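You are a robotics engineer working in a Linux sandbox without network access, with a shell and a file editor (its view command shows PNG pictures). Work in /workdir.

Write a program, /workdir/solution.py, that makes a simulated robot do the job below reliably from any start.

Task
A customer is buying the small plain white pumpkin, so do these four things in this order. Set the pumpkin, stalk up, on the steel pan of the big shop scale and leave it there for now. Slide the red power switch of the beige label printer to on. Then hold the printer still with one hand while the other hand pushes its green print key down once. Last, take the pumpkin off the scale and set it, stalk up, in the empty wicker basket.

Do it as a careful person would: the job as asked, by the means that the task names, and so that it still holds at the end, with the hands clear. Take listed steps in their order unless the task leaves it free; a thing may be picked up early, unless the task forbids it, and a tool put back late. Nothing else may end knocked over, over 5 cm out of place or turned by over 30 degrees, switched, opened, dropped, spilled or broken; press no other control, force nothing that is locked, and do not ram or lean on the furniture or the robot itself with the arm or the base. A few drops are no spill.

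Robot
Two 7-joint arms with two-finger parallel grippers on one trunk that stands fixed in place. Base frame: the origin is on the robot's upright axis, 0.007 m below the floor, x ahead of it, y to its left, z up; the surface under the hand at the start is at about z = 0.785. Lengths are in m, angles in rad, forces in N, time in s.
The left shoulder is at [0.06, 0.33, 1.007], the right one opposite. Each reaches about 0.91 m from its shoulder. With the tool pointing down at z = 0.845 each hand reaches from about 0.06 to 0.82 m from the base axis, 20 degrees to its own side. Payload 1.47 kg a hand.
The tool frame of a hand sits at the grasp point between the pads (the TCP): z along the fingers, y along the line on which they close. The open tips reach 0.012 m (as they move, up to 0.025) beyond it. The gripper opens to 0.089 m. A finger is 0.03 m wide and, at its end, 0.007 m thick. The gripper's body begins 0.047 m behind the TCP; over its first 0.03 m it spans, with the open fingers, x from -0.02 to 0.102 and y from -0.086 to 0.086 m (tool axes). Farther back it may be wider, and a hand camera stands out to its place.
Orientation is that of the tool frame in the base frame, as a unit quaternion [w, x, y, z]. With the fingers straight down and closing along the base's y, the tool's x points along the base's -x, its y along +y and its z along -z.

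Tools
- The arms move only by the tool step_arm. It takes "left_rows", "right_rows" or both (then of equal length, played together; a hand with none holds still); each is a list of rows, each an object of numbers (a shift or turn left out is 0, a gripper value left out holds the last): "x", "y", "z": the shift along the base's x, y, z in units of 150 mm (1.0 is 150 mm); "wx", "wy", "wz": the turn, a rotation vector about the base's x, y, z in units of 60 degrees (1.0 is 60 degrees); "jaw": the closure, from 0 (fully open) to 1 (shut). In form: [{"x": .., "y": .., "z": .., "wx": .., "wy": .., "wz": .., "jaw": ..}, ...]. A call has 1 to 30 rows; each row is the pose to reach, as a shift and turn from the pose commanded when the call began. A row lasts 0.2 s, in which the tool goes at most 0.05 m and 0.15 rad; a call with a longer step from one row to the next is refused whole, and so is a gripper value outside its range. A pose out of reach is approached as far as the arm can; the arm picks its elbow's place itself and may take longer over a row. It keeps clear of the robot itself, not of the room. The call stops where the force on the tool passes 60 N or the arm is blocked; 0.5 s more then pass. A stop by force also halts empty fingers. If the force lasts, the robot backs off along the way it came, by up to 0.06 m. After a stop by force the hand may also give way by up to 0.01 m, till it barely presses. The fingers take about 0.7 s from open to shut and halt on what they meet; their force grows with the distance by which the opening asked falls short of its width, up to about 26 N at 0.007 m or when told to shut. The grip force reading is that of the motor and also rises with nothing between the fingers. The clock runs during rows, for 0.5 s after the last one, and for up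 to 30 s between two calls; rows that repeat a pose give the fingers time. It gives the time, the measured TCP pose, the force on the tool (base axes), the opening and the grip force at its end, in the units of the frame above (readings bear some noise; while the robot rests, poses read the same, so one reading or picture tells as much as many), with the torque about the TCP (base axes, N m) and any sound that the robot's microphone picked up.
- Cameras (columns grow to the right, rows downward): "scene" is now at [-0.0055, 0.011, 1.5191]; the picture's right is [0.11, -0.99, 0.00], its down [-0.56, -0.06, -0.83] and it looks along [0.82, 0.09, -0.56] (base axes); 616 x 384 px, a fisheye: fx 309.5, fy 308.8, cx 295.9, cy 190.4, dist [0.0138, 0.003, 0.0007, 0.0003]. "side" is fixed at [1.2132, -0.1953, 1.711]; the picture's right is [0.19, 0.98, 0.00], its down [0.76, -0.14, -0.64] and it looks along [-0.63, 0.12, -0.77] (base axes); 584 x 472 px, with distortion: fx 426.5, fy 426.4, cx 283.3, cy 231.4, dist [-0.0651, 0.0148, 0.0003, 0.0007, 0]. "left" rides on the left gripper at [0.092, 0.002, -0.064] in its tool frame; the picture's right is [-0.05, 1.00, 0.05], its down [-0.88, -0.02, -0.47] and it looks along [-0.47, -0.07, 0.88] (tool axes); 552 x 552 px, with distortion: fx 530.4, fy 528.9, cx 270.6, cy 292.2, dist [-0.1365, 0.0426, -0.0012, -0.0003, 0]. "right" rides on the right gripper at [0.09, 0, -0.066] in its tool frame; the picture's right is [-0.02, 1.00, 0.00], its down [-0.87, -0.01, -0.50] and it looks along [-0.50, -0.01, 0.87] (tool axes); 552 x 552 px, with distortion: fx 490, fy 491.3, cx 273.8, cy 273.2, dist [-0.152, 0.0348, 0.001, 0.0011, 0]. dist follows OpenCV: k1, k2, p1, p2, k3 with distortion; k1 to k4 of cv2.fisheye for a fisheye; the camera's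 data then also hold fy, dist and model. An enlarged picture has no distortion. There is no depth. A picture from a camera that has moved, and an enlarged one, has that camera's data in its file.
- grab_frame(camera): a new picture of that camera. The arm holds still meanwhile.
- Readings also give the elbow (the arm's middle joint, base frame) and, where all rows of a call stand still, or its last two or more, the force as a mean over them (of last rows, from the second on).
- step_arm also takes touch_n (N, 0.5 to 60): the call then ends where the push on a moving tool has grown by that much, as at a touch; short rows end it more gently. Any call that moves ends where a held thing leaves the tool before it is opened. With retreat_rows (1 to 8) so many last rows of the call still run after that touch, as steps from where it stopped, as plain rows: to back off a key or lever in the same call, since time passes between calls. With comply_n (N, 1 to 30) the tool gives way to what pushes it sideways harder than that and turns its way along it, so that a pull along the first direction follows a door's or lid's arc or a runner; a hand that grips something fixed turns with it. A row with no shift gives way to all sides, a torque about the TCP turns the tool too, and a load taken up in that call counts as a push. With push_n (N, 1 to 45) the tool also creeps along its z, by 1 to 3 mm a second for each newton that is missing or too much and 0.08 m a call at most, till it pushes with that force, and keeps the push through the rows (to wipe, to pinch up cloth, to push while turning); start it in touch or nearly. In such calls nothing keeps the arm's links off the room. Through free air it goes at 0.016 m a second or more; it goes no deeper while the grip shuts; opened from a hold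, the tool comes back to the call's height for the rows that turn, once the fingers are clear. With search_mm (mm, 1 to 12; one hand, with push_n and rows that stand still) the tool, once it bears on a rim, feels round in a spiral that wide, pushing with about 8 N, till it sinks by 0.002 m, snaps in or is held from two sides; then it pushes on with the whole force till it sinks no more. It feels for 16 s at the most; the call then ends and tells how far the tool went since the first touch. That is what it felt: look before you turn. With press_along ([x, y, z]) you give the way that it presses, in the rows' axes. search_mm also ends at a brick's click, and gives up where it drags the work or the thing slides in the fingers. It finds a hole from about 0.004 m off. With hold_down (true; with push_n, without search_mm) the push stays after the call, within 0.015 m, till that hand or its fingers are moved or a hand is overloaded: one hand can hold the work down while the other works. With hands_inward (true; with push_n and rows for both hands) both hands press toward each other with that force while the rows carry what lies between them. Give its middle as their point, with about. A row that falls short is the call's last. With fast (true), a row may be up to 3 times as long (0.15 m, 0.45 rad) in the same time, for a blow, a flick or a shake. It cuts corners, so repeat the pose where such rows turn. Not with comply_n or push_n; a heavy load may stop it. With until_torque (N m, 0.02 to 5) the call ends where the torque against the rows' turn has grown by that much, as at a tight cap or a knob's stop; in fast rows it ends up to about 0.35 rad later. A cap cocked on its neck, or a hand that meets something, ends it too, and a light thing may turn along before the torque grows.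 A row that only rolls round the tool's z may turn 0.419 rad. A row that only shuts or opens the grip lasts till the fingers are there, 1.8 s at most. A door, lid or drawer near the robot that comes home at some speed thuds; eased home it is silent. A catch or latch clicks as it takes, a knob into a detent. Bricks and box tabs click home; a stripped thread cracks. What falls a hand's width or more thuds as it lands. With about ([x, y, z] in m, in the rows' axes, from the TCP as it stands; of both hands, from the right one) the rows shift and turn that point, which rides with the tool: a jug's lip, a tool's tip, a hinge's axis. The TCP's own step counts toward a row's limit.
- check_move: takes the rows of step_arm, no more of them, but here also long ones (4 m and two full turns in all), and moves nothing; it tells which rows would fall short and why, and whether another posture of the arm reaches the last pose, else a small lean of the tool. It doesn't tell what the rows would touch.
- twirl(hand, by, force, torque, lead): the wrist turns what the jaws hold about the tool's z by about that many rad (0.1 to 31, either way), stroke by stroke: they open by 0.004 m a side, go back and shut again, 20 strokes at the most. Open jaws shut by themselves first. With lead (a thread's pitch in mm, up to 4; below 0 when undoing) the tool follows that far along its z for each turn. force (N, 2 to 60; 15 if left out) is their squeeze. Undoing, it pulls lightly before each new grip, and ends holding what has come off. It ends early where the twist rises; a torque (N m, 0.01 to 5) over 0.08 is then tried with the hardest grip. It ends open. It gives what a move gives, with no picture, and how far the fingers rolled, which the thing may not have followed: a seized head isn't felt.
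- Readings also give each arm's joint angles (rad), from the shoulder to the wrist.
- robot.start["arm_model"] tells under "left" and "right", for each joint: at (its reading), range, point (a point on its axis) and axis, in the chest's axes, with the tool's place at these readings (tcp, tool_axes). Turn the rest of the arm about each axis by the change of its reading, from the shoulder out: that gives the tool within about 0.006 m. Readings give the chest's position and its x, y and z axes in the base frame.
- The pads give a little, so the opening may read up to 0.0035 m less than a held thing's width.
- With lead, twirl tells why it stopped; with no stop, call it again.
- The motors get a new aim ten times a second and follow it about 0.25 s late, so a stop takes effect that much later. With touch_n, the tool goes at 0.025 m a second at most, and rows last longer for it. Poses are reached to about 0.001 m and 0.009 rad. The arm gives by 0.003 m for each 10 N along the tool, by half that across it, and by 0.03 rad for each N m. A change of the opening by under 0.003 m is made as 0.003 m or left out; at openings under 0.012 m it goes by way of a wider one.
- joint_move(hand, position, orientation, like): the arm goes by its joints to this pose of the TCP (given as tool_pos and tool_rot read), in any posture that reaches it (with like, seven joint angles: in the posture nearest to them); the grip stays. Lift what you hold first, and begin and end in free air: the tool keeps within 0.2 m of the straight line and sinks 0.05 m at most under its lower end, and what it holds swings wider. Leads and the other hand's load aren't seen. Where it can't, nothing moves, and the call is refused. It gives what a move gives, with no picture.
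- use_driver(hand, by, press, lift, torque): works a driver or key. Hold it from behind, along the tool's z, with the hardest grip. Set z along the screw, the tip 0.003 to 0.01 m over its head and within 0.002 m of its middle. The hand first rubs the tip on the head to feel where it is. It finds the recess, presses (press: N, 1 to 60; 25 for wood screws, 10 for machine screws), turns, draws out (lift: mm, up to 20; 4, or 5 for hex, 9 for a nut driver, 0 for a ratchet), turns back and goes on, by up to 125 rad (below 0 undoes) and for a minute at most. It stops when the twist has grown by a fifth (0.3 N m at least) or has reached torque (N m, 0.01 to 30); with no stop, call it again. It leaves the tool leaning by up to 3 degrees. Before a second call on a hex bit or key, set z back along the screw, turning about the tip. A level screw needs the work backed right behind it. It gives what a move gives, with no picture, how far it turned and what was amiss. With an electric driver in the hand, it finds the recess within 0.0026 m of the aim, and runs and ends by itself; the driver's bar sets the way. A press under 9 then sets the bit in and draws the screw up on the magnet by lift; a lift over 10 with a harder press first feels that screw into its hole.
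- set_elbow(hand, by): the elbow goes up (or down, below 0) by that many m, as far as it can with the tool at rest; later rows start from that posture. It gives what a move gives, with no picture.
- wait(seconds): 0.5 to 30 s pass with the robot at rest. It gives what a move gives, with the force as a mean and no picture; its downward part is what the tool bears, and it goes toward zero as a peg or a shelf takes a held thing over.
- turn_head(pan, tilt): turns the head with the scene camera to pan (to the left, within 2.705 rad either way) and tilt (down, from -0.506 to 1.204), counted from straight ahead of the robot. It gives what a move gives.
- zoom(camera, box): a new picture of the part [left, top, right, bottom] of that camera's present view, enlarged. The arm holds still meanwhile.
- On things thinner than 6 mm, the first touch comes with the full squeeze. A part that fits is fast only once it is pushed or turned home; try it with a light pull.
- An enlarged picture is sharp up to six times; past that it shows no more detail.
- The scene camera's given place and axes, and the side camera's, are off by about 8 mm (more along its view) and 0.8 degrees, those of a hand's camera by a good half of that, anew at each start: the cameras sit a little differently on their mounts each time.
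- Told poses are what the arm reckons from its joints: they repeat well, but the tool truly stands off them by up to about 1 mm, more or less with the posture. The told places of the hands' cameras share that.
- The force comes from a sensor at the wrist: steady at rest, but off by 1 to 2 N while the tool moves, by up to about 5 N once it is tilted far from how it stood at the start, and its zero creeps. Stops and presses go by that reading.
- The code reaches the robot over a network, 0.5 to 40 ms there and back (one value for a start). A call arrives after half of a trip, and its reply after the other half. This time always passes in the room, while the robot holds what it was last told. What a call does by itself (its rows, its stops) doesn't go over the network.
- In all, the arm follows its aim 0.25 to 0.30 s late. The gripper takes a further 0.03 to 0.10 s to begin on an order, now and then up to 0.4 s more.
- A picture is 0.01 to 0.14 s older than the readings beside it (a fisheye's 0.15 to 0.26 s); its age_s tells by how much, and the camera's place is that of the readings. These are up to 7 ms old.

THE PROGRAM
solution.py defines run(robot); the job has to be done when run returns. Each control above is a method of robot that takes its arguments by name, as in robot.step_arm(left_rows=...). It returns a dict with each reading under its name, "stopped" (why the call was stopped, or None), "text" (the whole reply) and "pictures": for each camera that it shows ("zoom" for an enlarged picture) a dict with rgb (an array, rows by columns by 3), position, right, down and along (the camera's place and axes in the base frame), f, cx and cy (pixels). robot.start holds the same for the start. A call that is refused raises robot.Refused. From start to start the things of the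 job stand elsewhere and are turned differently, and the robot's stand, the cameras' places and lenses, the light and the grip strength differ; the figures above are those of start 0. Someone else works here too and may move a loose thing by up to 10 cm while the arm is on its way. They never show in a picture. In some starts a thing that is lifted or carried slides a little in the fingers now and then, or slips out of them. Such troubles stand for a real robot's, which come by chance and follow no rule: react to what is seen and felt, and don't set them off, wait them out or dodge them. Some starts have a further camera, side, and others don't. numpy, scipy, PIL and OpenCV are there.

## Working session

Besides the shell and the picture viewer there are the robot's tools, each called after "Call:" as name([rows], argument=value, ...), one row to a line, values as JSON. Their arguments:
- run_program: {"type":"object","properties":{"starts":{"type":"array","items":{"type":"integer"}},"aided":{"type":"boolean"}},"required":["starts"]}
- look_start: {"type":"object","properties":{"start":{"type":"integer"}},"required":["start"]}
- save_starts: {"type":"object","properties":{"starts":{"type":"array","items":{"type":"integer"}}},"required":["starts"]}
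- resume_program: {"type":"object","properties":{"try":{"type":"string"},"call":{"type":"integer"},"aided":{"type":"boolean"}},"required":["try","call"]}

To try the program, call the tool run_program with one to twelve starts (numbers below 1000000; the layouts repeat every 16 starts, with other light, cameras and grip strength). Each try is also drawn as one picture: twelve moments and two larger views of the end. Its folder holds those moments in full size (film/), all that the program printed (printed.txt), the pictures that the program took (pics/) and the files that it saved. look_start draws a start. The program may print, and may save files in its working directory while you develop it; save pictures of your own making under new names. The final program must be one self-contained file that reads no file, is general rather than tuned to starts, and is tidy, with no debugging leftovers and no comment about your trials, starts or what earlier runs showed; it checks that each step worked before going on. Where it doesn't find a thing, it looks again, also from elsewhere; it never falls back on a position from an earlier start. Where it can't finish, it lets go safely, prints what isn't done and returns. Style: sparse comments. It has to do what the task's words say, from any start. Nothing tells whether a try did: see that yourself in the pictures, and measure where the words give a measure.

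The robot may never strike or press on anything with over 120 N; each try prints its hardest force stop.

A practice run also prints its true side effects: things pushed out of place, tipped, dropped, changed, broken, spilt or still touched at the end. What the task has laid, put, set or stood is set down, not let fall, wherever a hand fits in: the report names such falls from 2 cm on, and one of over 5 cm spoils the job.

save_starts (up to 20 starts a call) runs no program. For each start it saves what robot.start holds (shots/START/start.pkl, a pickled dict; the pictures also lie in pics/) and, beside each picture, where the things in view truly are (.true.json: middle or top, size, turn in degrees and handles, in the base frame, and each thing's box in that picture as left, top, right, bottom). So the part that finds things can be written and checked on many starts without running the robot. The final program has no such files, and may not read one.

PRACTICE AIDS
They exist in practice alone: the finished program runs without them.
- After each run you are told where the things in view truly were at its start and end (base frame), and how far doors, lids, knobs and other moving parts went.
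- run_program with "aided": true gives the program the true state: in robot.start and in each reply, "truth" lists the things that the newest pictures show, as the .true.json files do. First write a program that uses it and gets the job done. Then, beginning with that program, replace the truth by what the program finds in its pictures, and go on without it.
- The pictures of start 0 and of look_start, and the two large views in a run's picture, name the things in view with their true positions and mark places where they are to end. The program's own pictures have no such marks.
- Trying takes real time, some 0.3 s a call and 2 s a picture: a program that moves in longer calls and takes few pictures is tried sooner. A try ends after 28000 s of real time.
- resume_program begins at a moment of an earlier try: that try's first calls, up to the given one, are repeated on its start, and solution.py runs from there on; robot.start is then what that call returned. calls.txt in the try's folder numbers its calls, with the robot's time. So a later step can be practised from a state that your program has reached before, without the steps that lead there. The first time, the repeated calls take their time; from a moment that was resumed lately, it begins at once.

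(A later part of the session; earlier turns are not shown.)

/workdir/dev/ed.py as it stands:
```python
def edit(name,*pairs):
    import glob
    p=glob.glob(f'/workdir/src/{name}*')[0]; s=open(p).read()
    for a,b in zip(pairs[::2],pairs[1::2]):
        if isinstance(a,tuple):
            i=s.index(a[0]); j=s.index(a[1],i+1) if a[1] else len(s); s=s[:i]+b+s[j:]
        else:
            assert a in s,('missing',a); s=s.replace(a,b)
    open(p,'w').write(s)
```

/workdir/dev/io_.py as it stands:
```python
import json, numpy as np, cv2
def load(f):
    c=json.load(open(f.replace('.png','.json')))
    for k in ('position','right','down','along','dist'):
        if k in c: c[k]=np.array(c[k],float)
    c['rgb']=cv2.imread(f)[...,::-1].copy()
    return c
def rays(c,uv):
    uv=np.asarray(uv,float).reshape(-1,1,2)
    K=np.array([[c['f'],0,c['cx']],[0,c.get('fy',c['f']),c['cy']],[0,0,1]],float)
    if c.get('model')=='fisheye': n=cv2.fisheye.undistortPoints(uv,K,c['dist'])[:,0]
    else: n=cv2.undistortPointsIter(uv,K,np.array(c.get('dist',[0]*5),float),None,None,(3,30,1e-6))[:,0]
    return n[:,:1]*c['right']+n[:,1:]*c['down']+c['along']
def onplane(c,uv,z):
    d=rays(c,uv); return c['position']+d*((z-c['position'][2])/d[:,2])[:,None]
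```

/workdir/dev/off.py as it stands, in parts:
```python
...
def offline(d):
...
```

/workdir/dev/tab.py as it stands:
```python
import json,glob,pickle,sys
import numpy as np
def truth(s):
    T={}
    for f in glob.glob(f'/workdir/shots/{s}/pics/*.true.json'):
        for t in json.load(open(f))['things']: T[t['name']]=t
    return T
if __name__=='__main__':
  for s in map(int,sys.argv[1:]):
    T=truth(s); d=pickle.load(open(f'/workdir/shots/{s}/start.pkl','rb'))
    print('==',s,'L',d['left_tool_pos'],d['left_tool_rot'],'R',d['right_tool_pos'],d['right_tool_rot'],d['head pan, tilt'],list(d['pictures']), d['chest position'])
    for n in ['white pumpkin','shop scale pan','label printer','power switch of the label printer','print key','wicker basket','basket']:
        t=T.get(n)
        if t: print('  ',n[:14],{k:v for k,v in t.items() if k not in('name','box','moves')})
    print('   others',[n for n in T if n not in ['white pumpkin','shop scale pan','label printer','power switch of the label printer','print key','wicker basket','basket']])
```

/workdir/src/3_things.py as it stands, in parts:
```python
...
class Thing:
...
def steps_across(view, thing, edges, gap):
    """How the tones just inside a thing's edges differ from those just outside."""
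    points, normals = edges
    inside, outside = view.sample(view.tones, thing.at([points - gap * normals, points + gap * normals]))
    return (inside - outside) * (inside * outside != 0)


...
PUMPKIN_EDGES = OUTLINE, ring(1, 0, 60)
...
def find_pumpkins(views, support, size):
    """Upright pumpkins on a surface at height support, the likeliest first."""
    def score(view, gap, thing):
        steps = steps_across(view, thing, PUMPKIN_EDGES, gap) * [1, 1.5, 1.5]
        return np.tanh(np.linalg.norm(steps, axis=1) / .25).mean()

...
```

View /workdir/dev/m.png

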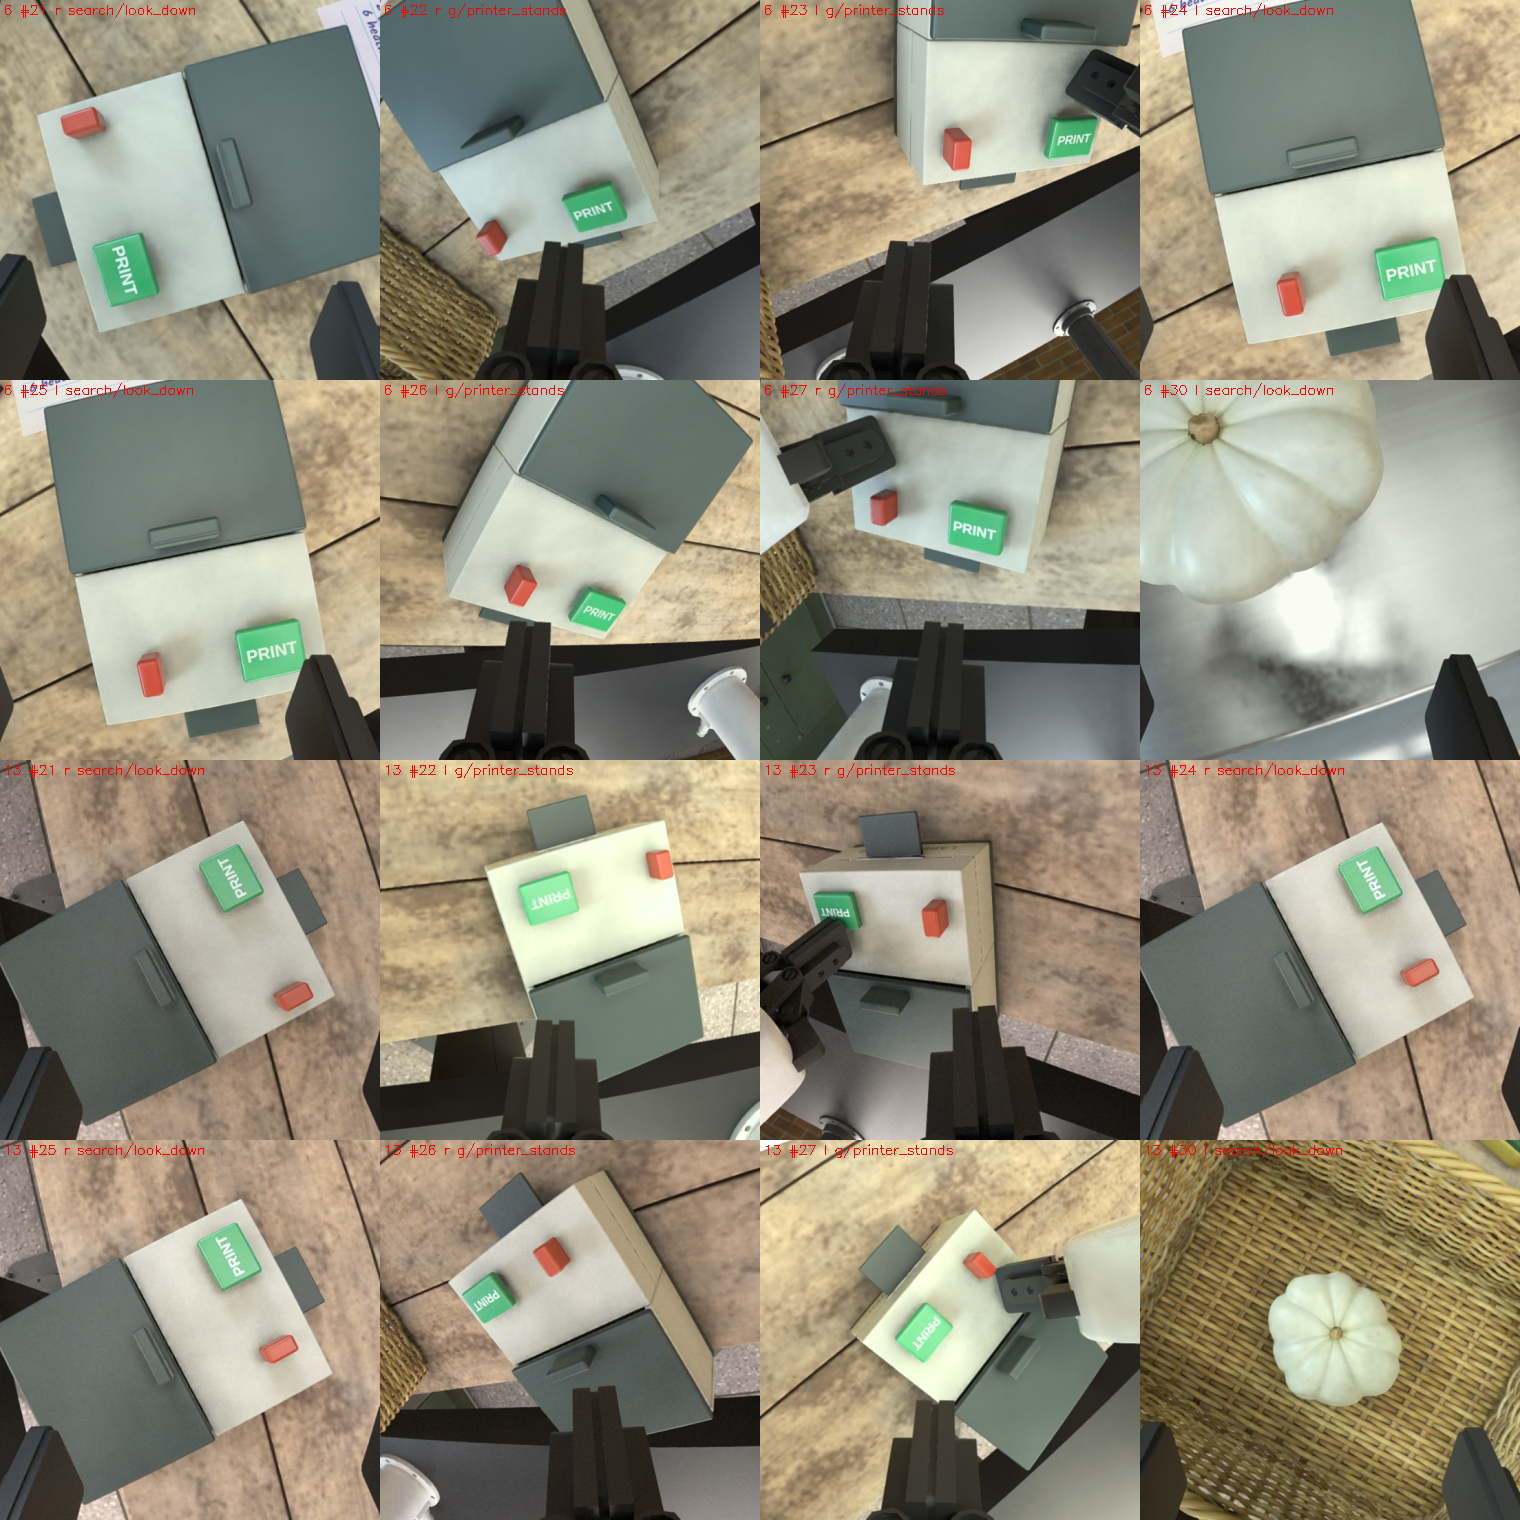

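```bash
cd /workdir && cat > solution.py <<'E'
def run(robot):
    for i in range(17):
        r = robot.step_arm(right_rows=[{"z": -.001/.15}])
        t = r['text']; heard = t[t.find('heard'):].split('\n')[0][:60] if 'heard' in t else ''
        print(i, r['right_tool_pos'], r['right_force'], heard)
        if r['right_force'][2] > 7: break
    for i in range(6):
        r = robot.step_arm(right_rows=[{"z": .002/.15}])
        t = r['text']; heard = t[t.find('heard'):].split('\n')[0][:60] if 'heard' in t else ''
        print('up', r['right_tool_pos'], r['right_force'], heard)
    print(sorted(r.keys()))
E
```

```text
(no output)
```

Call:
resume_program(try="012_start6", call=155)

```text
start 6: the program ran to its end; ended at 284 s after 23 calls; force stops 0; side effects: label printer is still touched; picture: runs/013_start6/film.png
truly, at the start (base frame, m): white pumpkin middle [0.275, -0.325, 0.815], turned -92.0 degrees; shop scale pan top [0.87, -0.114, 0.891], turned -96.0 degrees; power switch of the label printer middle [0.401, 0.128, 0.869], slid to 0.0 (shut 0.0, open 0.016); label printer middle [0.426, 0.068, 0.821], turned -112.0 degrees; print key middle [0.373, 0.057, 0.868], slid to -0.0 (shut 0.0, open 0.004); basket top [0.417, 0.455, 0.791], turned -92.0 degrees; lid of the label printer middle [0.476, 0.049, 0.865], turned to -0.0 degrees (shut 0.0, open 105.0)
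truly, at the end (base frame, m): white pumpkin middle [0.832, -0.07, 0.923], turned -150.0 degrees; shop scale pan top [0.87, -0.114, 0.891], turned -96.0 degrees; power switch of the label printer middle [0.395, 0.113, 0.869], slid to 0.0164 (shut 0.0, open 0.016); label printer middle [0.427, 0.068, 0.821], turned -112.0 degrees; print key middle [0.373, 0.057, 0.868], slid to -0.0 (shut 0.0, open 0.004); basket top [0.417, 0.455, 0.791], turned -92.0 degrees; lid of the label printer middle [0.477, 0.049, 0.865], turned to -0.0 degrees (shut 0.0, open 105.0); order card middle [0.603, 0.049, 0.783], turned -107.0 degrees; ink pad middle [0.645, 0.182, 0.79], turned -69.0 degrees; rubber stamp middle [0.612, 0.327, 0.823], turned -64.0 degrees; lid of the ink pad middle [0.714, 0.208, 0.785], turned to 180.0 degrees (shut 0.0, open 180.0); wicker basket middle [0.417, 0.455, 0.845], turned -92.0 degrees; shop scale tare button middle [0.696, -0.157, 0.849], slid to -0.0 (shut 0.0, open 0.002); sponge middle [0.723, 0.345, 0.8]; full label roll middle [0.84, 0.189, 0.814], turned -113.0 degrees
truly, parts that move: power switch of the label printer slides from 0 (shut) to 16 (open) mm: 0 at the start, 0 to 16.4 on the way, 16.4 at the end; print key slides from 0 (shut) to 4 (open) mm: -0 at the start, -0 to 4.1 on the way, -0 at the end; lid of the label printer turns from 0 (shut) to 105 (open) degrees: -0 at the start, -0 to -0 on the way, -0 at the end; shop scale tare button slides from 0 (shut) to 2 (open) mm: -0 at the start, -0 to -0 on the way, -0 at the end; lid of the ink pad turns from 0 (shut) to 180 (open) degrees: 180 at the start, 180 to 180 on the way, 180 at the end
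0 [0.3723, 0.0549, 0.9058] [0.3, -0.4, 0.1] 
1 [0.3732, 0.0553, 0.9046] [0.2, -0.1, 0.2] 
2 [0.3729, 0.0548, 0.9037] [0.1, -0.2, 0.0] 
3 [0.3723, 0.0549, 0.9026] [0.4, -0.2, 0.4] 
4 [0.3729, 0.0549, 0.9011] [-0.1, -0.2, 0.0] 
5 [0.3725, 0.0547, 0.9002] [0.3, -0.2, 0.0] 
6 [0.3733, 0.0548, 0.8992] [0.0, 0.1, 0.3] 
7 [0.3732, 0.0547, 0.8984] [0.0, 0.0, -0.1] 
8 [0.3729, 0.0548, 0.8975] [0.3, 0.1, 0.2] 
9 [0.3727, 0.0547, 0.8964] [0.2, 0.0, 0.4] 
10 [0.3725, 0.0546, 0.8955] [0.4, 0.0, 0.4] 
11 [0.3731, 0.0547, 0.8947] [-0.1, 0.2, 0.8] 
12 [0.3734, 0.0546, 0.8937] [0.1, 0.2, 0.6] heard: click
13 [0.3728, 0.0554, 0.8927] [0.4, -0.4, 0.9] 
14 [0.3729, 0.0555, 0.8923] [0.6, 0.0, 2.4] 
15 [0.3726, 0.0555, 0.8921] [0.1, -0.6, 4.0] 
16 [0.3726, 0.0555, 0.8919] [-0.7, -1.4, 5.9] 
up [0.3727, 0.0555, 0.8922] [0.5, -0.2, 3.0] 
up [0.3723, 0.0553, 0.8932] [0.2, 0.0, 0.7] 
up [0.3721, 0.0553, 0.8954] [0.2, 0.1, 0.5] 
up [0.3728, 0.0552, 0.8974] [0.0, 0.1, 0.3] 
up [0.3724, 0.0553, 0.8987] [0.1, 0.2, 0.2] 
up [0.3728, 0.0557, 0.901] [-0.1, 0.2, 0.0] 
['chest axes', 'chest position', 'clock', 'head pan, tilt', 'left_elbow', 'left_force', 'left_grip_force', 'left_joint angles', 'left_still pressing with', 'left_tool_pos', 'left_tool_rot', 'left_torque', 'left_width', 'pictures', "right joints allow a turn about the tool's z of", 'right_elbow', 'right_force', 'right_grip_force', 'right_joint angles', 'right_tool_pos', 'right_tool_rot', 'right_torque', 'right_width', 'stopped', 'text']
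```

```bash
cd /workdir; sed -n 107,135p runs/012_start6/trace.txt | cut -c1-220; grep -h -A7 PLAN runs/012_start9/trace.txt runs/012_start13/trace.txt runs/011_start27/trace.txt | cut -c1-170
```

```text
 287.0 r travel<look_down 17  p [ 0.7891 -0.0824  1.0554] F [ 0.3 -0.2 -0.2] w 0.0  
 288.6 r jaw<look_down 2  p [ 0.7892 -0.0824  1.0555] F [ 0.3  0.  -0.1] w 0.0888  
SEE pumpkin [ 0.8321 -0.0686  0.8905] yaw -151 size 1.026 fit 3.36
 296.3 r travel<park 22  p [ 0.4206 -0.5514  1.172 ] F [ 0.3 -0.2  0. ] w 0.0888  
 298.8 r travel<park 6  p [ 0.3209 -0.6799  1.2034] F [0.1 0.2 0. ] w 0.0888  
 304.7 l travel<plan 22  p [0.6341 0.1723 1.0576] F [0.  0.2 0.2] w 0.0  
 307.3 l travel<plan 9  p [ 0.7621 -0.0378  1.0373] F [ 0.5 -0.4 -0.1] w 0.0  
 309.0 l travel<plan 2  p [ 0.7634 -0.0379  0.9989] F [ 0.2 -0.2  0.1] w 0.0  
PLAN left lean 35 tilt 48 grasp [ 0.8214 -0.0707  0.9386] goal [0.3898 0.4866 0.7918] tcp [0.3989 0.4806 0.8398]
 310.6 l jaw<pick 2  p [ 0.7635 -0.0381  0.9985] F [ 0.1 -0.3  0.3] w 0.0888  
 312.5 l pick<bring_pumpkin 6 {'touch_n': 4} p [ 0.7822 -0.0482  0.9791] F [0.3 0.  0. ] w 0.0888  
 318.4 l pick<bring_pumpkin 21 {'touch_n': 6} p [ 0.8216 -0.0713  0.939 ] F [ 0.2 -0.3 -0.1] w 0.0888  
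 319.8 l jaw<pick 2  p [ 0.8214 -0.0711  0.939 ] F [-0.3  0.1  2.1] w 0.0789  
 321.6 l carry<bring_pumpkin 5  p [ 0.8214 -0.0702  0.9734] F [-1.2 -0.2  1.8] w 0.0  STOP stopped in row 5 (left hand): the held thing left the tool; the commanded pose is now the 
 323.1 l jaw<carry 2  p [ 0.8213 -0.0698  0.9736] F [-0.1  0.1  0.1] w 0.0888  
 324.7 l carry<bring_pumpkin 5  p [ 0.7886 -0.0512  1.0057] F [0.2 0.3 0.1] w 0.0888  
 327.3 l travel<look_down 9  p [ 0.7922 -0.0421  0.9632] F [ 0.1 -0.3  0.2] w 0.0888  
 328.9 l travel<look_down 1  p [ 0.7914 -0.0433  0.9509] F [ 0.3 -0.4  0.3] w 0.0888  
SEE pumpkin [ 0.8717 -0.062   0.8884] yaw -142 size 1.026 fit 2.09
 332.7 l travel<park 2  p [ 0.7913 -0.0427  0.9922] F [0.2 0.  0.1] w 0.0888  
 337.8 l travel<park 22  p [0.4675 0.4537 1.1242] F [-0.2 -0.1  0.1] w 0.0888  
 340.4 l travel<park 10  p [0.3202 0.6794 1.2023] F [ 0.2 -0.4  0.1] w 0.0888  
 346.3 r travel<look_down 22  p [ 0.6801 -0.2132  1.145 ] F [0.5 0.1 0.1] w 0.0888  
 349.1 r travel<look_down 6  p [ 0.7788 -0.0831  1.1269] F [ 0.1 -0.3  0.1] w 0.0888  
SEE pumpkin [ 0.8723 -0.0622  0.8894] yaw -140 size 1.026 fit 2.78
 352.7 r travel<look_down 9  p [0.6843 0.0798 1.1293] F [ 0.3 -0.4  0.1] w 0.0888  
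SEE pumpkin None
 358.2 r travel<look_down 9  p [ 0.5805 -0.0878  1.1294] F [0.3 0.2 0.2] w 0.0888  
SEE pumpkin None
PLAN left lean 35 tilt 39 grasp [ 0.3998 -0.1415  0.8529] goal [ 0.7958 -0.0088  0.9204] tcp [ 0.7867 -0.0079  0.9668]
 113.5 l jaw<pick 2  p [ 0.3481 -0.1158  0.9224] F [-0.3  0.1 -0.5] w 0.0888  
 115.5 l pick<bring_pumpkin 7 {'touch_n': 4} p [ 0.3666 -0.1249  0.8988] F [-0.5  0.  -0.7] w 0.0888  
 121.1 l pick<bring_pumpkin 20 {'touch_n': 6} p [ 0.3994 -0.1415  0.8528] F [-0.1  0.3 -0.5] w 0.0888  
 122.8 l jaw<pick 2  p [ 0.3993 -0.1414  0.853 ] F [-0.3  0.2 -0.5] w 0.0823  
 124.3 l carry<bring_pumpkin 5  p [ 0.3994 -0.1411  0.8877] F [-0.2  0.2 -2.7] w 0.0823  
 125.2 l carry<bring_pumpkin 1  p [ 0.3995 -0.1409  0.8873] F [-0.1  0.3 -2.9] w 0.0823  
 130.3 l carry<bring_pumpkin 22  p [ 0.6495 -0.0547  1.0023] F [ 0.2  0.6 -2.7] w 0.0823  
--
PLAN left lean 35 tilt 43 grasp [ 0.7886 -0.0061  0.9639] goal [0.3424 0.5622 0.816 ] tcp [0.3487 0.5547 0.8633]
 364.6 l jaw<pick 2  p [0.7376 0.0289 1.0287] F [-0.2  0.3 -1.2] w 0.0888  
 366.4 l pick<bring_pumpkin 6 {'touch_n': 4} p [0.7544 0.0174 1.0075] F [-0.5  0.1 -1.4] w 0.0888  
 372.2 l pick<bring_pumpkin 21 {'touch_n': 6} p [ 0.7898 -0.0059  0.9633] F [-0.2  0.3 -1.2] w 0.0888  
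 373.9 l jaw<pick 2  p [ 0.7892 -0.0059  0.9645] F [-0.2  0.1  0.9] w 0.0821  
 375.5 l carry<bring_pumpkin 5  p [ 0.7883 -0.007   1.    ] F [-0.8  0.  -2.5] w 0.0821  
 376.4 l carry<bring_pumpkin 1  p [ 0.7891 -0.006   1.0089] F [ 0.   0.5 -3.5] w 0.0821  
 381.4 l carry<bring_pumpkin 22  p [0.6093 0.2224 1.0119] F [ 0.2  0.9 -3.7] w 0.0821  
--
PLAN right lean -10 tilt 22 grasp [ 0.3517 -0.341   0.7449] goal [ 0.7939 -0.1516  0.8138] tcp [ 0.7958 -0.1515  0.8442]
 109.5 r jaw<pick 2  p [ 0.3511 -0.375   0.8274] F [-0.2 -0.1 -0.2] w 0.0887  
 111.3 r pick<bring_pumpkin 6 {'touch_n': 4} p [ 0.3516 -0.3641  0.8002] F [-0.2  0.   0.1] w 0.0887  
 117.0 r pick<bring_pumpkin 21 {'touch_n': 6} p [ 0.3521 -0.341   0.7448] F [-0.1  0.   0.2] w 0.0887  
 118.7 r jaw<pick 2  p [ 0.3515 -0.3408  0.745 ] F [ 0.2 -0.1  0. ] w 0.0805  
 120.3 r carry<bring_pumpkin 5  p [ 0.3511 -0.3412  0.78  ] F [-0.1 -0.2 -2.4] w 0.0805  
 121.2 r carry<bring_pumpkin 1  p [ 0.3511 -0.3413  0.7798] F [-0.1  0.2 -2.4] w 0.0805  
 126.2 r carry<bring_pumpkin 22  p [ 0.6091 -0.2316  0.8474] F [ 0.  -0.3 -2.3] w 0.0805  
--
PLAN right lean -10 tilt 22 grasp [ 0.7951 -0.1517  0.8428] goal [0.3445 0.283  0.7228] tcp [0.3449 0.2849 0.7533]
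 292.6 r jaw<pick 2  p [ 0.7611 -0.1579  0.9263] F [ 0.  -0.1 -0.3] w 0.0887  
 294.5 r pick<bring_pumpkin 7 {'touch_n': 4} p [ 0.7728 -0.1563  0.8977] F [ 0.2  0.  -0.3] w 0.0887  
 300.1 r pick<bring_pumpkin 20 {'touch_n': 6} p [ 0.7953 -0.1512  0.8426] F [ 0.1  0.2 -0.2] w 0.0887  
 301.8 r jaw<pick 2  p [ 0.7951 -0.1514  0.8431] F [ 0.5 -0.1 -0.5] w 0.0805  
 303.3 r carry<bring_pumpkin 5  p [ 0.7954 -0.1516  0.8782] F [-0.1  0.1 -2.9] w 0.0805  
 304.4 r carry<bring_pumpkin 1  p [ 0.7949 -0.1519  0.8873] F [ 0.   0.1 -2.7] w 0.0805  
 309.5 r carry<bring_pumpkin 22  p [0.5889 0.0485 0.8888] F [ 0.   0.1 -2.6] w 0.0805  
--
PLAN right lean -20 tilt 19 grasp [ 0.3199 -0.2508  0.7786] goal [ 0.7882 -0.24    0.8497] tcp [ 0.7894 -0.2415  0.8821]
 110.0 r jaw<pick 2  p [ 0.3296 -0.2796  0.8633] F [1.  0.1 0.5] w 0.0887  
 111.8 r pick<bring_pumpkin 6 {'touch_n': 4} p [ 0.3269 -0.27    0.8347] F [0.9 0.2 0.4] w 0.0887  
 117.7 r pick<bring_pumpkin 21 {'touch_n': 6} p [ 0.3198 -0.2509  0.7781] F [0.9 0.3 0.5] w 0.0887  
 119.3 r jaw<pick 2  p [ 0.3197 -0.2508  0.7786] F [ 0.7 -0.1  0.5] w 0.0851  
 120.9 r carry<bring_pumpkin 5  p [ 0.3187 -0.2505  0.8131] F [ 0.8  0.4 -2.2] w 0.0851  
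 121.8 r carry<bring_pumpkin 1  p [ 0.3191 -0.2506  0.8134] F [ 0.8  0.4 -2.2] w 0.0851  
 126.8 r carry<bring_pumpkin 22  p [ 0.592  -0.2457  0.8829] F [ 0.5  0.2 -2.3] w 0.0851  
```

```bash
cd /workdir/dev && python3 - <<'E'
from ed import edit
edit('3','fit=fine.fit / (chance + .02)','fit=(fine.fit - chance) / (1 - chance)')
E
cat > t16.py <<'E'
from off import *
for d in sys.argv[1:]:
    arms,T=offline(d); L=pickle.load(open(d+'/log.pkl','rb'))
    for a,m in zip(arms,L['mounts']): a.mount[:]=m
    z=L['counter']; s=T['label printer']['size'][0]/.12
    for a in arms:
        for v in a.views[10:]:
            out=[]
            for sup in (z,z+.1055*s):
                out.append(['%.2f/%.2f'%(f.fit,f.size/s) for f in find_pumpkins([v],sup,s)])
            if 'look_down' in v.tag: print(d[-7:],a.name[0],v.place,out)
E
python3 t16.py ../runs/012_start9 ../runs/012_start13 ../runs/012_start6 ../runs/011_start27
```

```text
_start9 r [ 0.4079 -0.1466  1.075 ] [['0.93/0.99'], []]Traceback (most recent call last):
  File "/workdir/dev/t16.py", line 10, in <module>
    out.append(['%.2f/%.2f'%(f.fit,f.size/s) for f in find_pumpkins([v],sup,s)])
                                                      ~~~~~~~~~~~~~^^^^^^^^^^^
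  File "<string>", line 665, in find_pumpkins
  File "<string>", line 641, in find_stalks
  File "<string>", line 551, in spots
cv2.error: OpenCV(4.12.0) /io/opencv/modules/imgproc/src/smooth.dispatch.cpp:293: error: (-215:Assertion failed) ksize.width > 0 && ksize.width % 2 == 1 && ksize.height > 0 && ksize.height % 2 == 1 in function 'createGaussianKernels'
```

```bash
cd /workdir/dev && grep -l hull_local *.py; python3 - <<'E'
import numpy as np
H=np.load('hull_local.npy'); print(H.shape,H.min(0),H.max(0))
H9=np.load('hull9.npy'); print(H9.shape,H9.min(0),H9.max(0))
E
sed -i 's/for sup in (z,z+.1055\*s):/for sup in (z,z+.1055*s)[:2*("look_down" in v.tag)]:/' t16.py; python3 t16.py ../runs/012_start9 ../runs/012_start13 ../runs/012_start6 ../runs/011_start27
```

```text
t12.py
(23749, 3) [-0.04494139 -0.04858792  0.        ] [0.04380614 0.05240821 0.06919431]
(23749, 3) [ 0.362  -0.196   0.8065] [ 0.456  -0.089   0.8795]
_start9 r [ 0.4079 -0.1466  1.075 ] [['0.93/0.99'], []]
_start9 l [ 0.7914 -0.0029  1.1959] [['0.08/1.01'], ['0.62/0.99']]
_start9 l [0.2836 0.1389 1.0814] [['0.30/1.13', '0.08/0.97', '0.08/1.03'], ['0.09/0.98']]
_start9 l [0.283  0.1379 1.0817] [['0.20/1.10', '0.06/1.02', '0.08/0.96'], ['0.14/0.99']]
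_start9 l [0.2829 0.138  1.0815] [['0.21/1.12', '0.14/0.99'], ['0.17/0.99']]
_start9 l [0.2851 0.1404 1.0815] [['0.21/1.02', '0.15/0.98'], ['0.23/1.02']]
_start9 l [ 0.7951 -0.001   1.1919] [['0.02/1.25'], ['0.62/0.99']]
_start9 l [0.3359 0.5609 1.0919] [['0.97/1.03'], []]
_start9 l [0.3365 0.5616 1.2709] [['0.89/1.01'], ['0.10/1.02', '0.22/0.99', '0.07/1.01']]
_start9 l [0.5353 0.5624 1.2709] [['0.78/1.05', '0.16/1.00', '0.13/1.03'], ['0.08/1.00', '0.14/1.00']]
_start9 l [0.4367 0.7332 1.2715] [['0.49/1.04'], ['0.12/0.98', '0.07/1.02', '0.06/0.98']]
_start9 l [0.2372 0.7307 1.271 ] [['0.06/1.00', '0.07/1.02', '0.05/1.01'], ['0.07/1.00', '0.14/1.00', '0.13/0.99']]
_start9 l [0.1368 0.5585 1.2709] [['0.31/1.09'], ['0.12/1.00', '0.19/0.98', '0.05/1.01']]
_start9 l [0.2368 0.3899 1.2714] [['0.66/1.04'], ['0.10/0.98', '0.11/1.01', '0.15/0.98']]
_start9 l [0.4357 0.3917 1.2713] [['0.28/1.01'], ['0.09/1.00', '0.18/1.04']]
start13 r [ 0.3513 -0.3425  0.9757] [['0.84/1.00'], ['0.13/1.02', '0.08/1.01']]
start13 r [ 0.7933 -0.1517  1.0742] [['0.10/1.02'], ['0.58/1.00']]
start13 r [ 0.3175 -0.0939  0.9753] [['0.11/1.03', '0.06/1.01'], ['0.08/1.01']]
start13 r [ 0.3176 -0.0937  0.9757] [['0.20/1.02', '0.16/1.04'], ['0.11/0.97']]
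start13 r [ 0.3161 -0.0938  0.9752] [['0.20/1.02', '0.16/1.04'], ['0.09/0.99']]
start13 r [ 0.7937 -0.1517  1.0731] [['0.10/1.01'], ['0.60/1.00', '0.07/1.00']]
start13 l [0.3469 0.282  1.0032] [['0.96/1.03'], ['0.17/1.00']]
_start6 r [ 0.2716 -0.3282  1.051 ] [['0.81/1.00'], ['0.20/0.99']]
_start6 r [ 0.825  -0.0725  1.158 ] [['0.17/0.94'], ['0.59/1.00']]
_start6 r [0.4242 0.0631 1.0515] [['0.15/1.11', '0.06/1.00'], ['0.10/0.99', '0.12/1.01', '0.05/0.98']]
_start6 r [ 0.8275 -0.0726  1.1584] [['0.09/1.03'], ['0.60/1.00']]
_start6 r [ 0.8172 -0.0727  1.2293] [['0.16/1.19'], ['0.42/1.00']]
_start6 r [0.7189 0.0996 1.2311] [['0.13/0.98', '0.10/1.03', '0.26/0.96'], ['0.14/0.98', '0.09/0.99']]
_start6 r [ 0.6176 -0.0739  1.2317] [['0.04/1.01', '0.04/1.00', '0.05/1.01'], ['0.05/0.98', '0.05/1.00', '0.05/1.00']]
_start6 r [ 0.7176 -0.2453  1.2303] [['0.12/1.02', '0.06/1.01'], ['0.17/1.00', '0.12/0.99', '0.02/1.01']]
_start6 l [0.4273 0.0647 1.0515] [['0.19/1.04'], ['0.09/0.96']]
_start6 l [0.4278 0.0665 1.0512] [['0.20/1.06'], ['0.10/1.00']]
_start6 l [ 0.8216 -0.0732  1.0508] [['0.01/1.01', '0.01/1.01', '0.03/0.99'], ['0.17/0.99']]
start27 r [ 0.3236 -0.2489  1.0196] [['0.89/0.99', '0.06/1.01'], ['0.07/1.01']]
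start27 r [ 0.7941 -0.2411  1.1239] [['0.15/1.22'], ['0.59/0.99']]
start27 r [0.4173 0.0135 1.0211] [['0.05/1.03', '0.07/1.03', '0.06/1.01'], ['0.10/0.99', '0.05/0.98', '0.15/1.01']]
start27 r [0.4173 0.0157 1.0205] [['0.10/1.04', '0.08/1.00', '0.10/1.00'], ['0.14/1.00', '0.15/1.00', '0.21/1.01']]
start27 r [0.4167 0.0153 1.021 ] [['0.18/1.02', '0.08/1.02', '0.09/1.02'], ['0.11/1.00', '0.13/0.99', '0.17/1.00']]
```

```bash
cd /workdir/dev && python3 - <<'E'
from ed import edit
edit('3',('    def score(view, gap, thing):\n        steps = steps_across(view, thing, PUMPKIN','    seen = ['),'''    def score(view, gap, thing):
        return np.tanh(outline_contrast(view, gap, thing) / .25).mean()

''',
('        chance = np.mean(','    return found'),'''        on, *off = (outline_contrast(view, .0009, replace(fine, size=fine.size * k)) for k in (1, .94, 1.06))
        found.append(replace(fine, fit=np.mean(on > sum(off))))
''',
'def find_pumpkins(','''def outline_contrast(view, gap, pumpkin):
    return np.linalg.norm(steps_across(view, pumpkin, PUMPKIN_EDGES, gap) * [1, 1.5, 1.5], axis=1)


def find_pumpkins(''')
E
python3 t16.py ../runs/012_start9 ../runs/012_start13 ../runs/012_start6 ../runs/011_start27 | cut -c1-140
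cat > t17.py <<'E'
import numpy as np, cv2
from scipy.spatial import ConvexHull
H=np.load('hull_local.npy')
im=np.full((420,1500,3),255,np.uint8)
for k,da in enumerate((0,8,16)):
    a=np.radians(da); x=H[:,0]*np.cos(a)+H[:,1]*np.sin(a); y=-H[:,0]*np.sin(a)+H[:,1]*np.cos(a)
    P=np.column_stack([x,H[:,2]]); v=ConvexHull(P).vertices
    cv2.polylines(im,[np.int32(P[v]*[5000,-5000]+[250+500*k,400])],True,(0,0,0))
    for e in (-30,-20,-10,0,10,15,20,25,28,30,35):
        n=np.array([np.cos(np.radians(e)),np.sin(np.radians(e))]); d=P@n
        hi=d>d.max()-.0004; lo=d<d.min()+.0004
        print(da,e,'w %.1f mid %.1f'%(1000*(d.max()-d.min()),500*(d.max()+d.min())-32.5*n[1]),'+side y %.0f..%.0f z %.0f..%.0f'%tuple(1000*np.r_[y[hi].min(),y[hi].max(),H[hi,2].min(),H[hi,2].max()]),'-side y %.0f..%.0f z %.0f..%.0f'%tuple(1000*np.r_[y[lo].min(),y[lo].max(),H[lo,2].min(),H[lo,2].max()]))
cv2.imwrite('m.png',im)
E
python3 t17.py
```

```text
_start9 r [ 0.4079 -0.1466  1.075 ] [['0.98/0.99'], []]
_start9 l [ 0.7914 -0.0029  1.1959] [['0.28/1.01'], ['1.00/0.99']]
_start9 l [0.2836 0.1389 1.0814] [['0.42/1.13', '0.18/0.97', '0.27/1.03'], ['0.25/0.98']]
_start9 l [0.283  0.1379 1.0817] [['0.33/1.10', '0.17/1.02', '0.18/0.96'], ['0.33/0.99']]
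_start9 l [0.2829 0.138  1.0815] [['0.30/1.12', '0.28/0.99'], ['0.32/0.99']]
_start9 l [0.2851 0.1404 1.0815] [['0.37/1.02', '0.33/0.98'], ['0.45/1.02']]
_start9 l [ 0.7951 -0.001   1.1919] [['0.13/1.25'], ['1.00/0.99']]
_start9 l [0.3359 0.5609 1.0919] [['0.95/1.03'], []]
_start9 l [0.3365 0.5616 1.2709] [['0.93/1.01'], ['0.17/1.02', '0.28/0.99', '0.12/1.01']]
_start9 l [0.5353 0.5624 1.2709] [['0.72/1.05', '0.18/1.00', '0.22/1.03'], ['0.20/1.00', '0.20/1.00']]
_start9 l [0.4367 0.7332 1.2715] [['0.52/1.04'], ['0.32/0.98', '0.12/1.02', '0.37/0.98']]
_start9 l [0.2372 0.7307 1.271 ] [['0.32/1.00', '0.28/1.02', '0.22/1.01'], ['0.20/1.00', '0.28/1.00', '0.35/0.99']]
_start9 l [0.1368 0.5585 1.2709] [['0.32/1.09'], ['0.32/1.00', '0.27/0.98', '0.28/1.01']]
_start9 l [0.2368 0.3899 1.2714] [['0.70/1.04'], ['0.18/0.98', '0.33/1.01', '0.35/0.98']]
_start9 l [0.4357 0.3917 1.2713] [['0.43/1.01'], ['0.15/1.00', '0.25/1.04']]
start13 r [ 0.3513 -0.3425  0.9757] [['1.00/1.00'], ['0.25/1.02', '0.27/1.01']]
start13 r [ 0.7933 -0.1517  1.0742] [['0.30/1.02'], ['1.00/1.00']]
start13 r [ 0.3175 -0.0939  0.9753] [['0.28/1.03', '0.17/1.01'], ['0.33/1.01']]
start13 r [ 0.3176 -0.0937  0.9757] [['0.38/1.02', '0.35/1.04'], ['0.22/0.97']]
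start13 r [ 0.3161 -0.0938  0.9752] [['0.42/1.02', '0.37/1.04'], ['0.30/0.99']]
start13 r [ 0.7937 -0.1517  1.0731] [['0.30/1.01'], ['1.00/1.00', '0.20/1.00']]
start13 l [0.3469 0.282  1.0032] [['0.93/1.03'], ['0.20/1.00']]
_start6 r [ 0.2716 -0.3282  1.051 ] [['0.98/1.00'], ['0.40/0.99']]
_start6 r [ 0.825  -0.0725  1.158 ] [['0.38/0.94'], ['0.98/1.00']]
_start6 r [0.4242 0.0631 1.0515] [['0.27/1.11', '0.23/1.00'], ['0.25/0.99', '0.27/1.01', '0.18/0.98']]
_start6 r [ 0.8275 -0.0726  1.1584] [['0.35/1.03'], ['0.97/1.00']]
_start6 r [ 0.8172 -0.0727  1.2293] [['0.42/1.19'], ['0.92/1.00']]
_start6 r [0.7189 0.0996 1.2311] [['0.25/0.98', '0.27/1.03', '0.27/0.96'], ['0.22/0.98', '0.22/0.99']]
_start6 r [ 0.6176 -0.0739  1.2317] [['0.22/1.01', '0.23/1.00', '0.35/1.01'], ['0.30/0.98', '0.27/1.00', '0.27/1.00']]
_start6 r [ 0.7176 -0.2453  1.2303] [['0.32/1.02', '0.15/1.01'], ['0.27/1.00', '0.20/0.99', '0.07/1.01']]
_start6 l [0.4273 0.0647 1.0515] [['0.35/1.04'], ['0.22/0.96']]
_start6 l [0.4278 0.0665 1.0512] [['0.35/1.06'], ['0.20/1.00']]
_start6 l [ 0.8216 -0.0732  1.0508] [['0.17/1.01', '0.18/1.01', '0.18/0.99'], ['0.35/0.99']]
start27 r [ 0.3236 -0.2489  1.0196] [['0.97/0.99', '0.22/1.01'], ['0.18/1.01']]
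start27 r [ 0.7941 -0.2411  1.1239] [['0.35/1.22'], ['0.98/0.99']]
start27 r [0.4173 0.0135 1.0211] [['0.23/1.03', '0.23/1.03', '0.12/1.01'], ['0.20/0.99', '0.13/0.98', '0.32/1.01']]
start27 r [0.4173 0.0157 1.0205] [['0.25/1.04', '0.22/1.00', '0.18/1.00'], ['0.33/1.00', '0.28/1.00', '0.35/1.01']]
start27 r [0.4167 0.0153 1.021 ] [['0.42/1.02', '0.23/1.02', '0.18/1.02'], ['0.27/1.00', '0.22/0.99', '0.37/1.00']]
0 -30 w 88.4 mid -1.6 +side y -18..11 z 15..20 -side y -15..-10 z 49..54
0 -20 w 89.4 mid -1.4 +side y -15..9 z 18..24 -side y -14..-9 z 45..51
0 -10 w 89.0 mid -1.0 +side y -18..13 z 24..32 -side y -15..-8 z 38..49
0 0 w 88.7 mid -0.6 +side y -16..13 z 28..37 -side y -13..11 z 28..40
0 10 w 88.4 mid -0.5 +side y 4..11 z 34..40 -side y -5..13 z 25..30
0 15 w 87.5 mid -0.5 +side y 4..12 z 35..43 -side y -5..13 z 15..29
0 20 w 87.0 mid -0.8 +side y -14..12 z 37..45 -side y 7..10 z 15..21
0 25 w 86.4 mid -1.1 +side y -14..10 z 40..45 -side y 8..12 z 14..18
0 28 w 85.9 mid -1.2 +side y -14..9 z 43..47 -side y 5..12 z 9..15
0 30 w 85.4 mid -1.3 +side y -15..9 z 43..47 -side y 4..12 z 6..15
0 35 w 84.6 mid -1.8 +side y -16..11 z 45..48 -side y 5..9 z 2..9
8 -30 w 90.5 mid -1.9 +side y 2..11 z 13..19 -side y -10..-7 z 51..54
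8 -20 w 91.4 mid -1.6 +side y 4..10 z 17..22 -side y -10..-6 z 45..53
8 -10 w 91.5 mid -1.1 +side y 2..10 z 26..32 -side y -10..-4 z 40..49
8 0 w 91.0 mid -0.6 +side y 3..7 z 29..37 -side y -6..-3 z 34..40
8 10 w 89.6 mid -0.2 +side y 2..11 z 33..40 -side y -7..-2 z 25..36
8 15 w 88.9 mid -0.2 +side y 2..10 z 35..42 -side y -8..-2 z 20..29
8 20 w 87.9 mid -0.2 +side y 2..11 z 37..44 -side y -9..-1 z 19..27
8 25 w 86.8 mid -0.4 +side y 2..11 z 40..45 -side y -9..-1 z 15..22
8 28 w 85.9 mid -0.4 +side y 2..11 z 40..46 -side y -9..3 z 11..22
8 30 w 85.4 mid -0.5 +side y 2..11 z 42..48 -side y -8..12 z 9..20
8 35 w 84.3 mid -0.9 +side y 2..10 z 44..49 -side y -0..13 z 0..13
16 -30 w 92.1 mid -1.9 +side y 2..8 z 13..18 -side y -6..-2 z 51..54
16 -20 w 92.9 mid -1.6 +side y 0..7 z 16..25 -side y -6..-0 z 47..53
16 -10 w 92.7 mid -1.2 +side y -0..8 z 23..31 -side y -7..-0 z 42..49
16 0 w 92.0 mid -0.6 +side y -0..8 z 28..37 -side y -7..1 z 36..42
16 10 w 90.7 mid -0.0 +side y -0..8 z 34..41 -side y -6..3 z 26..36
16 15 w 89.8 mid 0.0 +side y -0..7 z 35..44 -side y -4..3 z 20..31
16 20 w 89.2 mid -0.2 +side y -0..7 z 38..44 -side y -4..-1 z 20..22
16 25 w 88.2 mid -0.3 +side y 1..7 z 40..45 -side y -4..-1 z 20..22
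16 28 w 87.2 mid -0.3 +side y 2..7 z 41..46 -side y -3..-1 z 19..21
16 30 w 86.5 mid -0.4 +side y 1..7 z 42..47 -side y -4..0 z 19..21
16 35 w 84.4 mid -0.4 +side y 1..7 z 43..49 -side y -3..8 z 7..21
```

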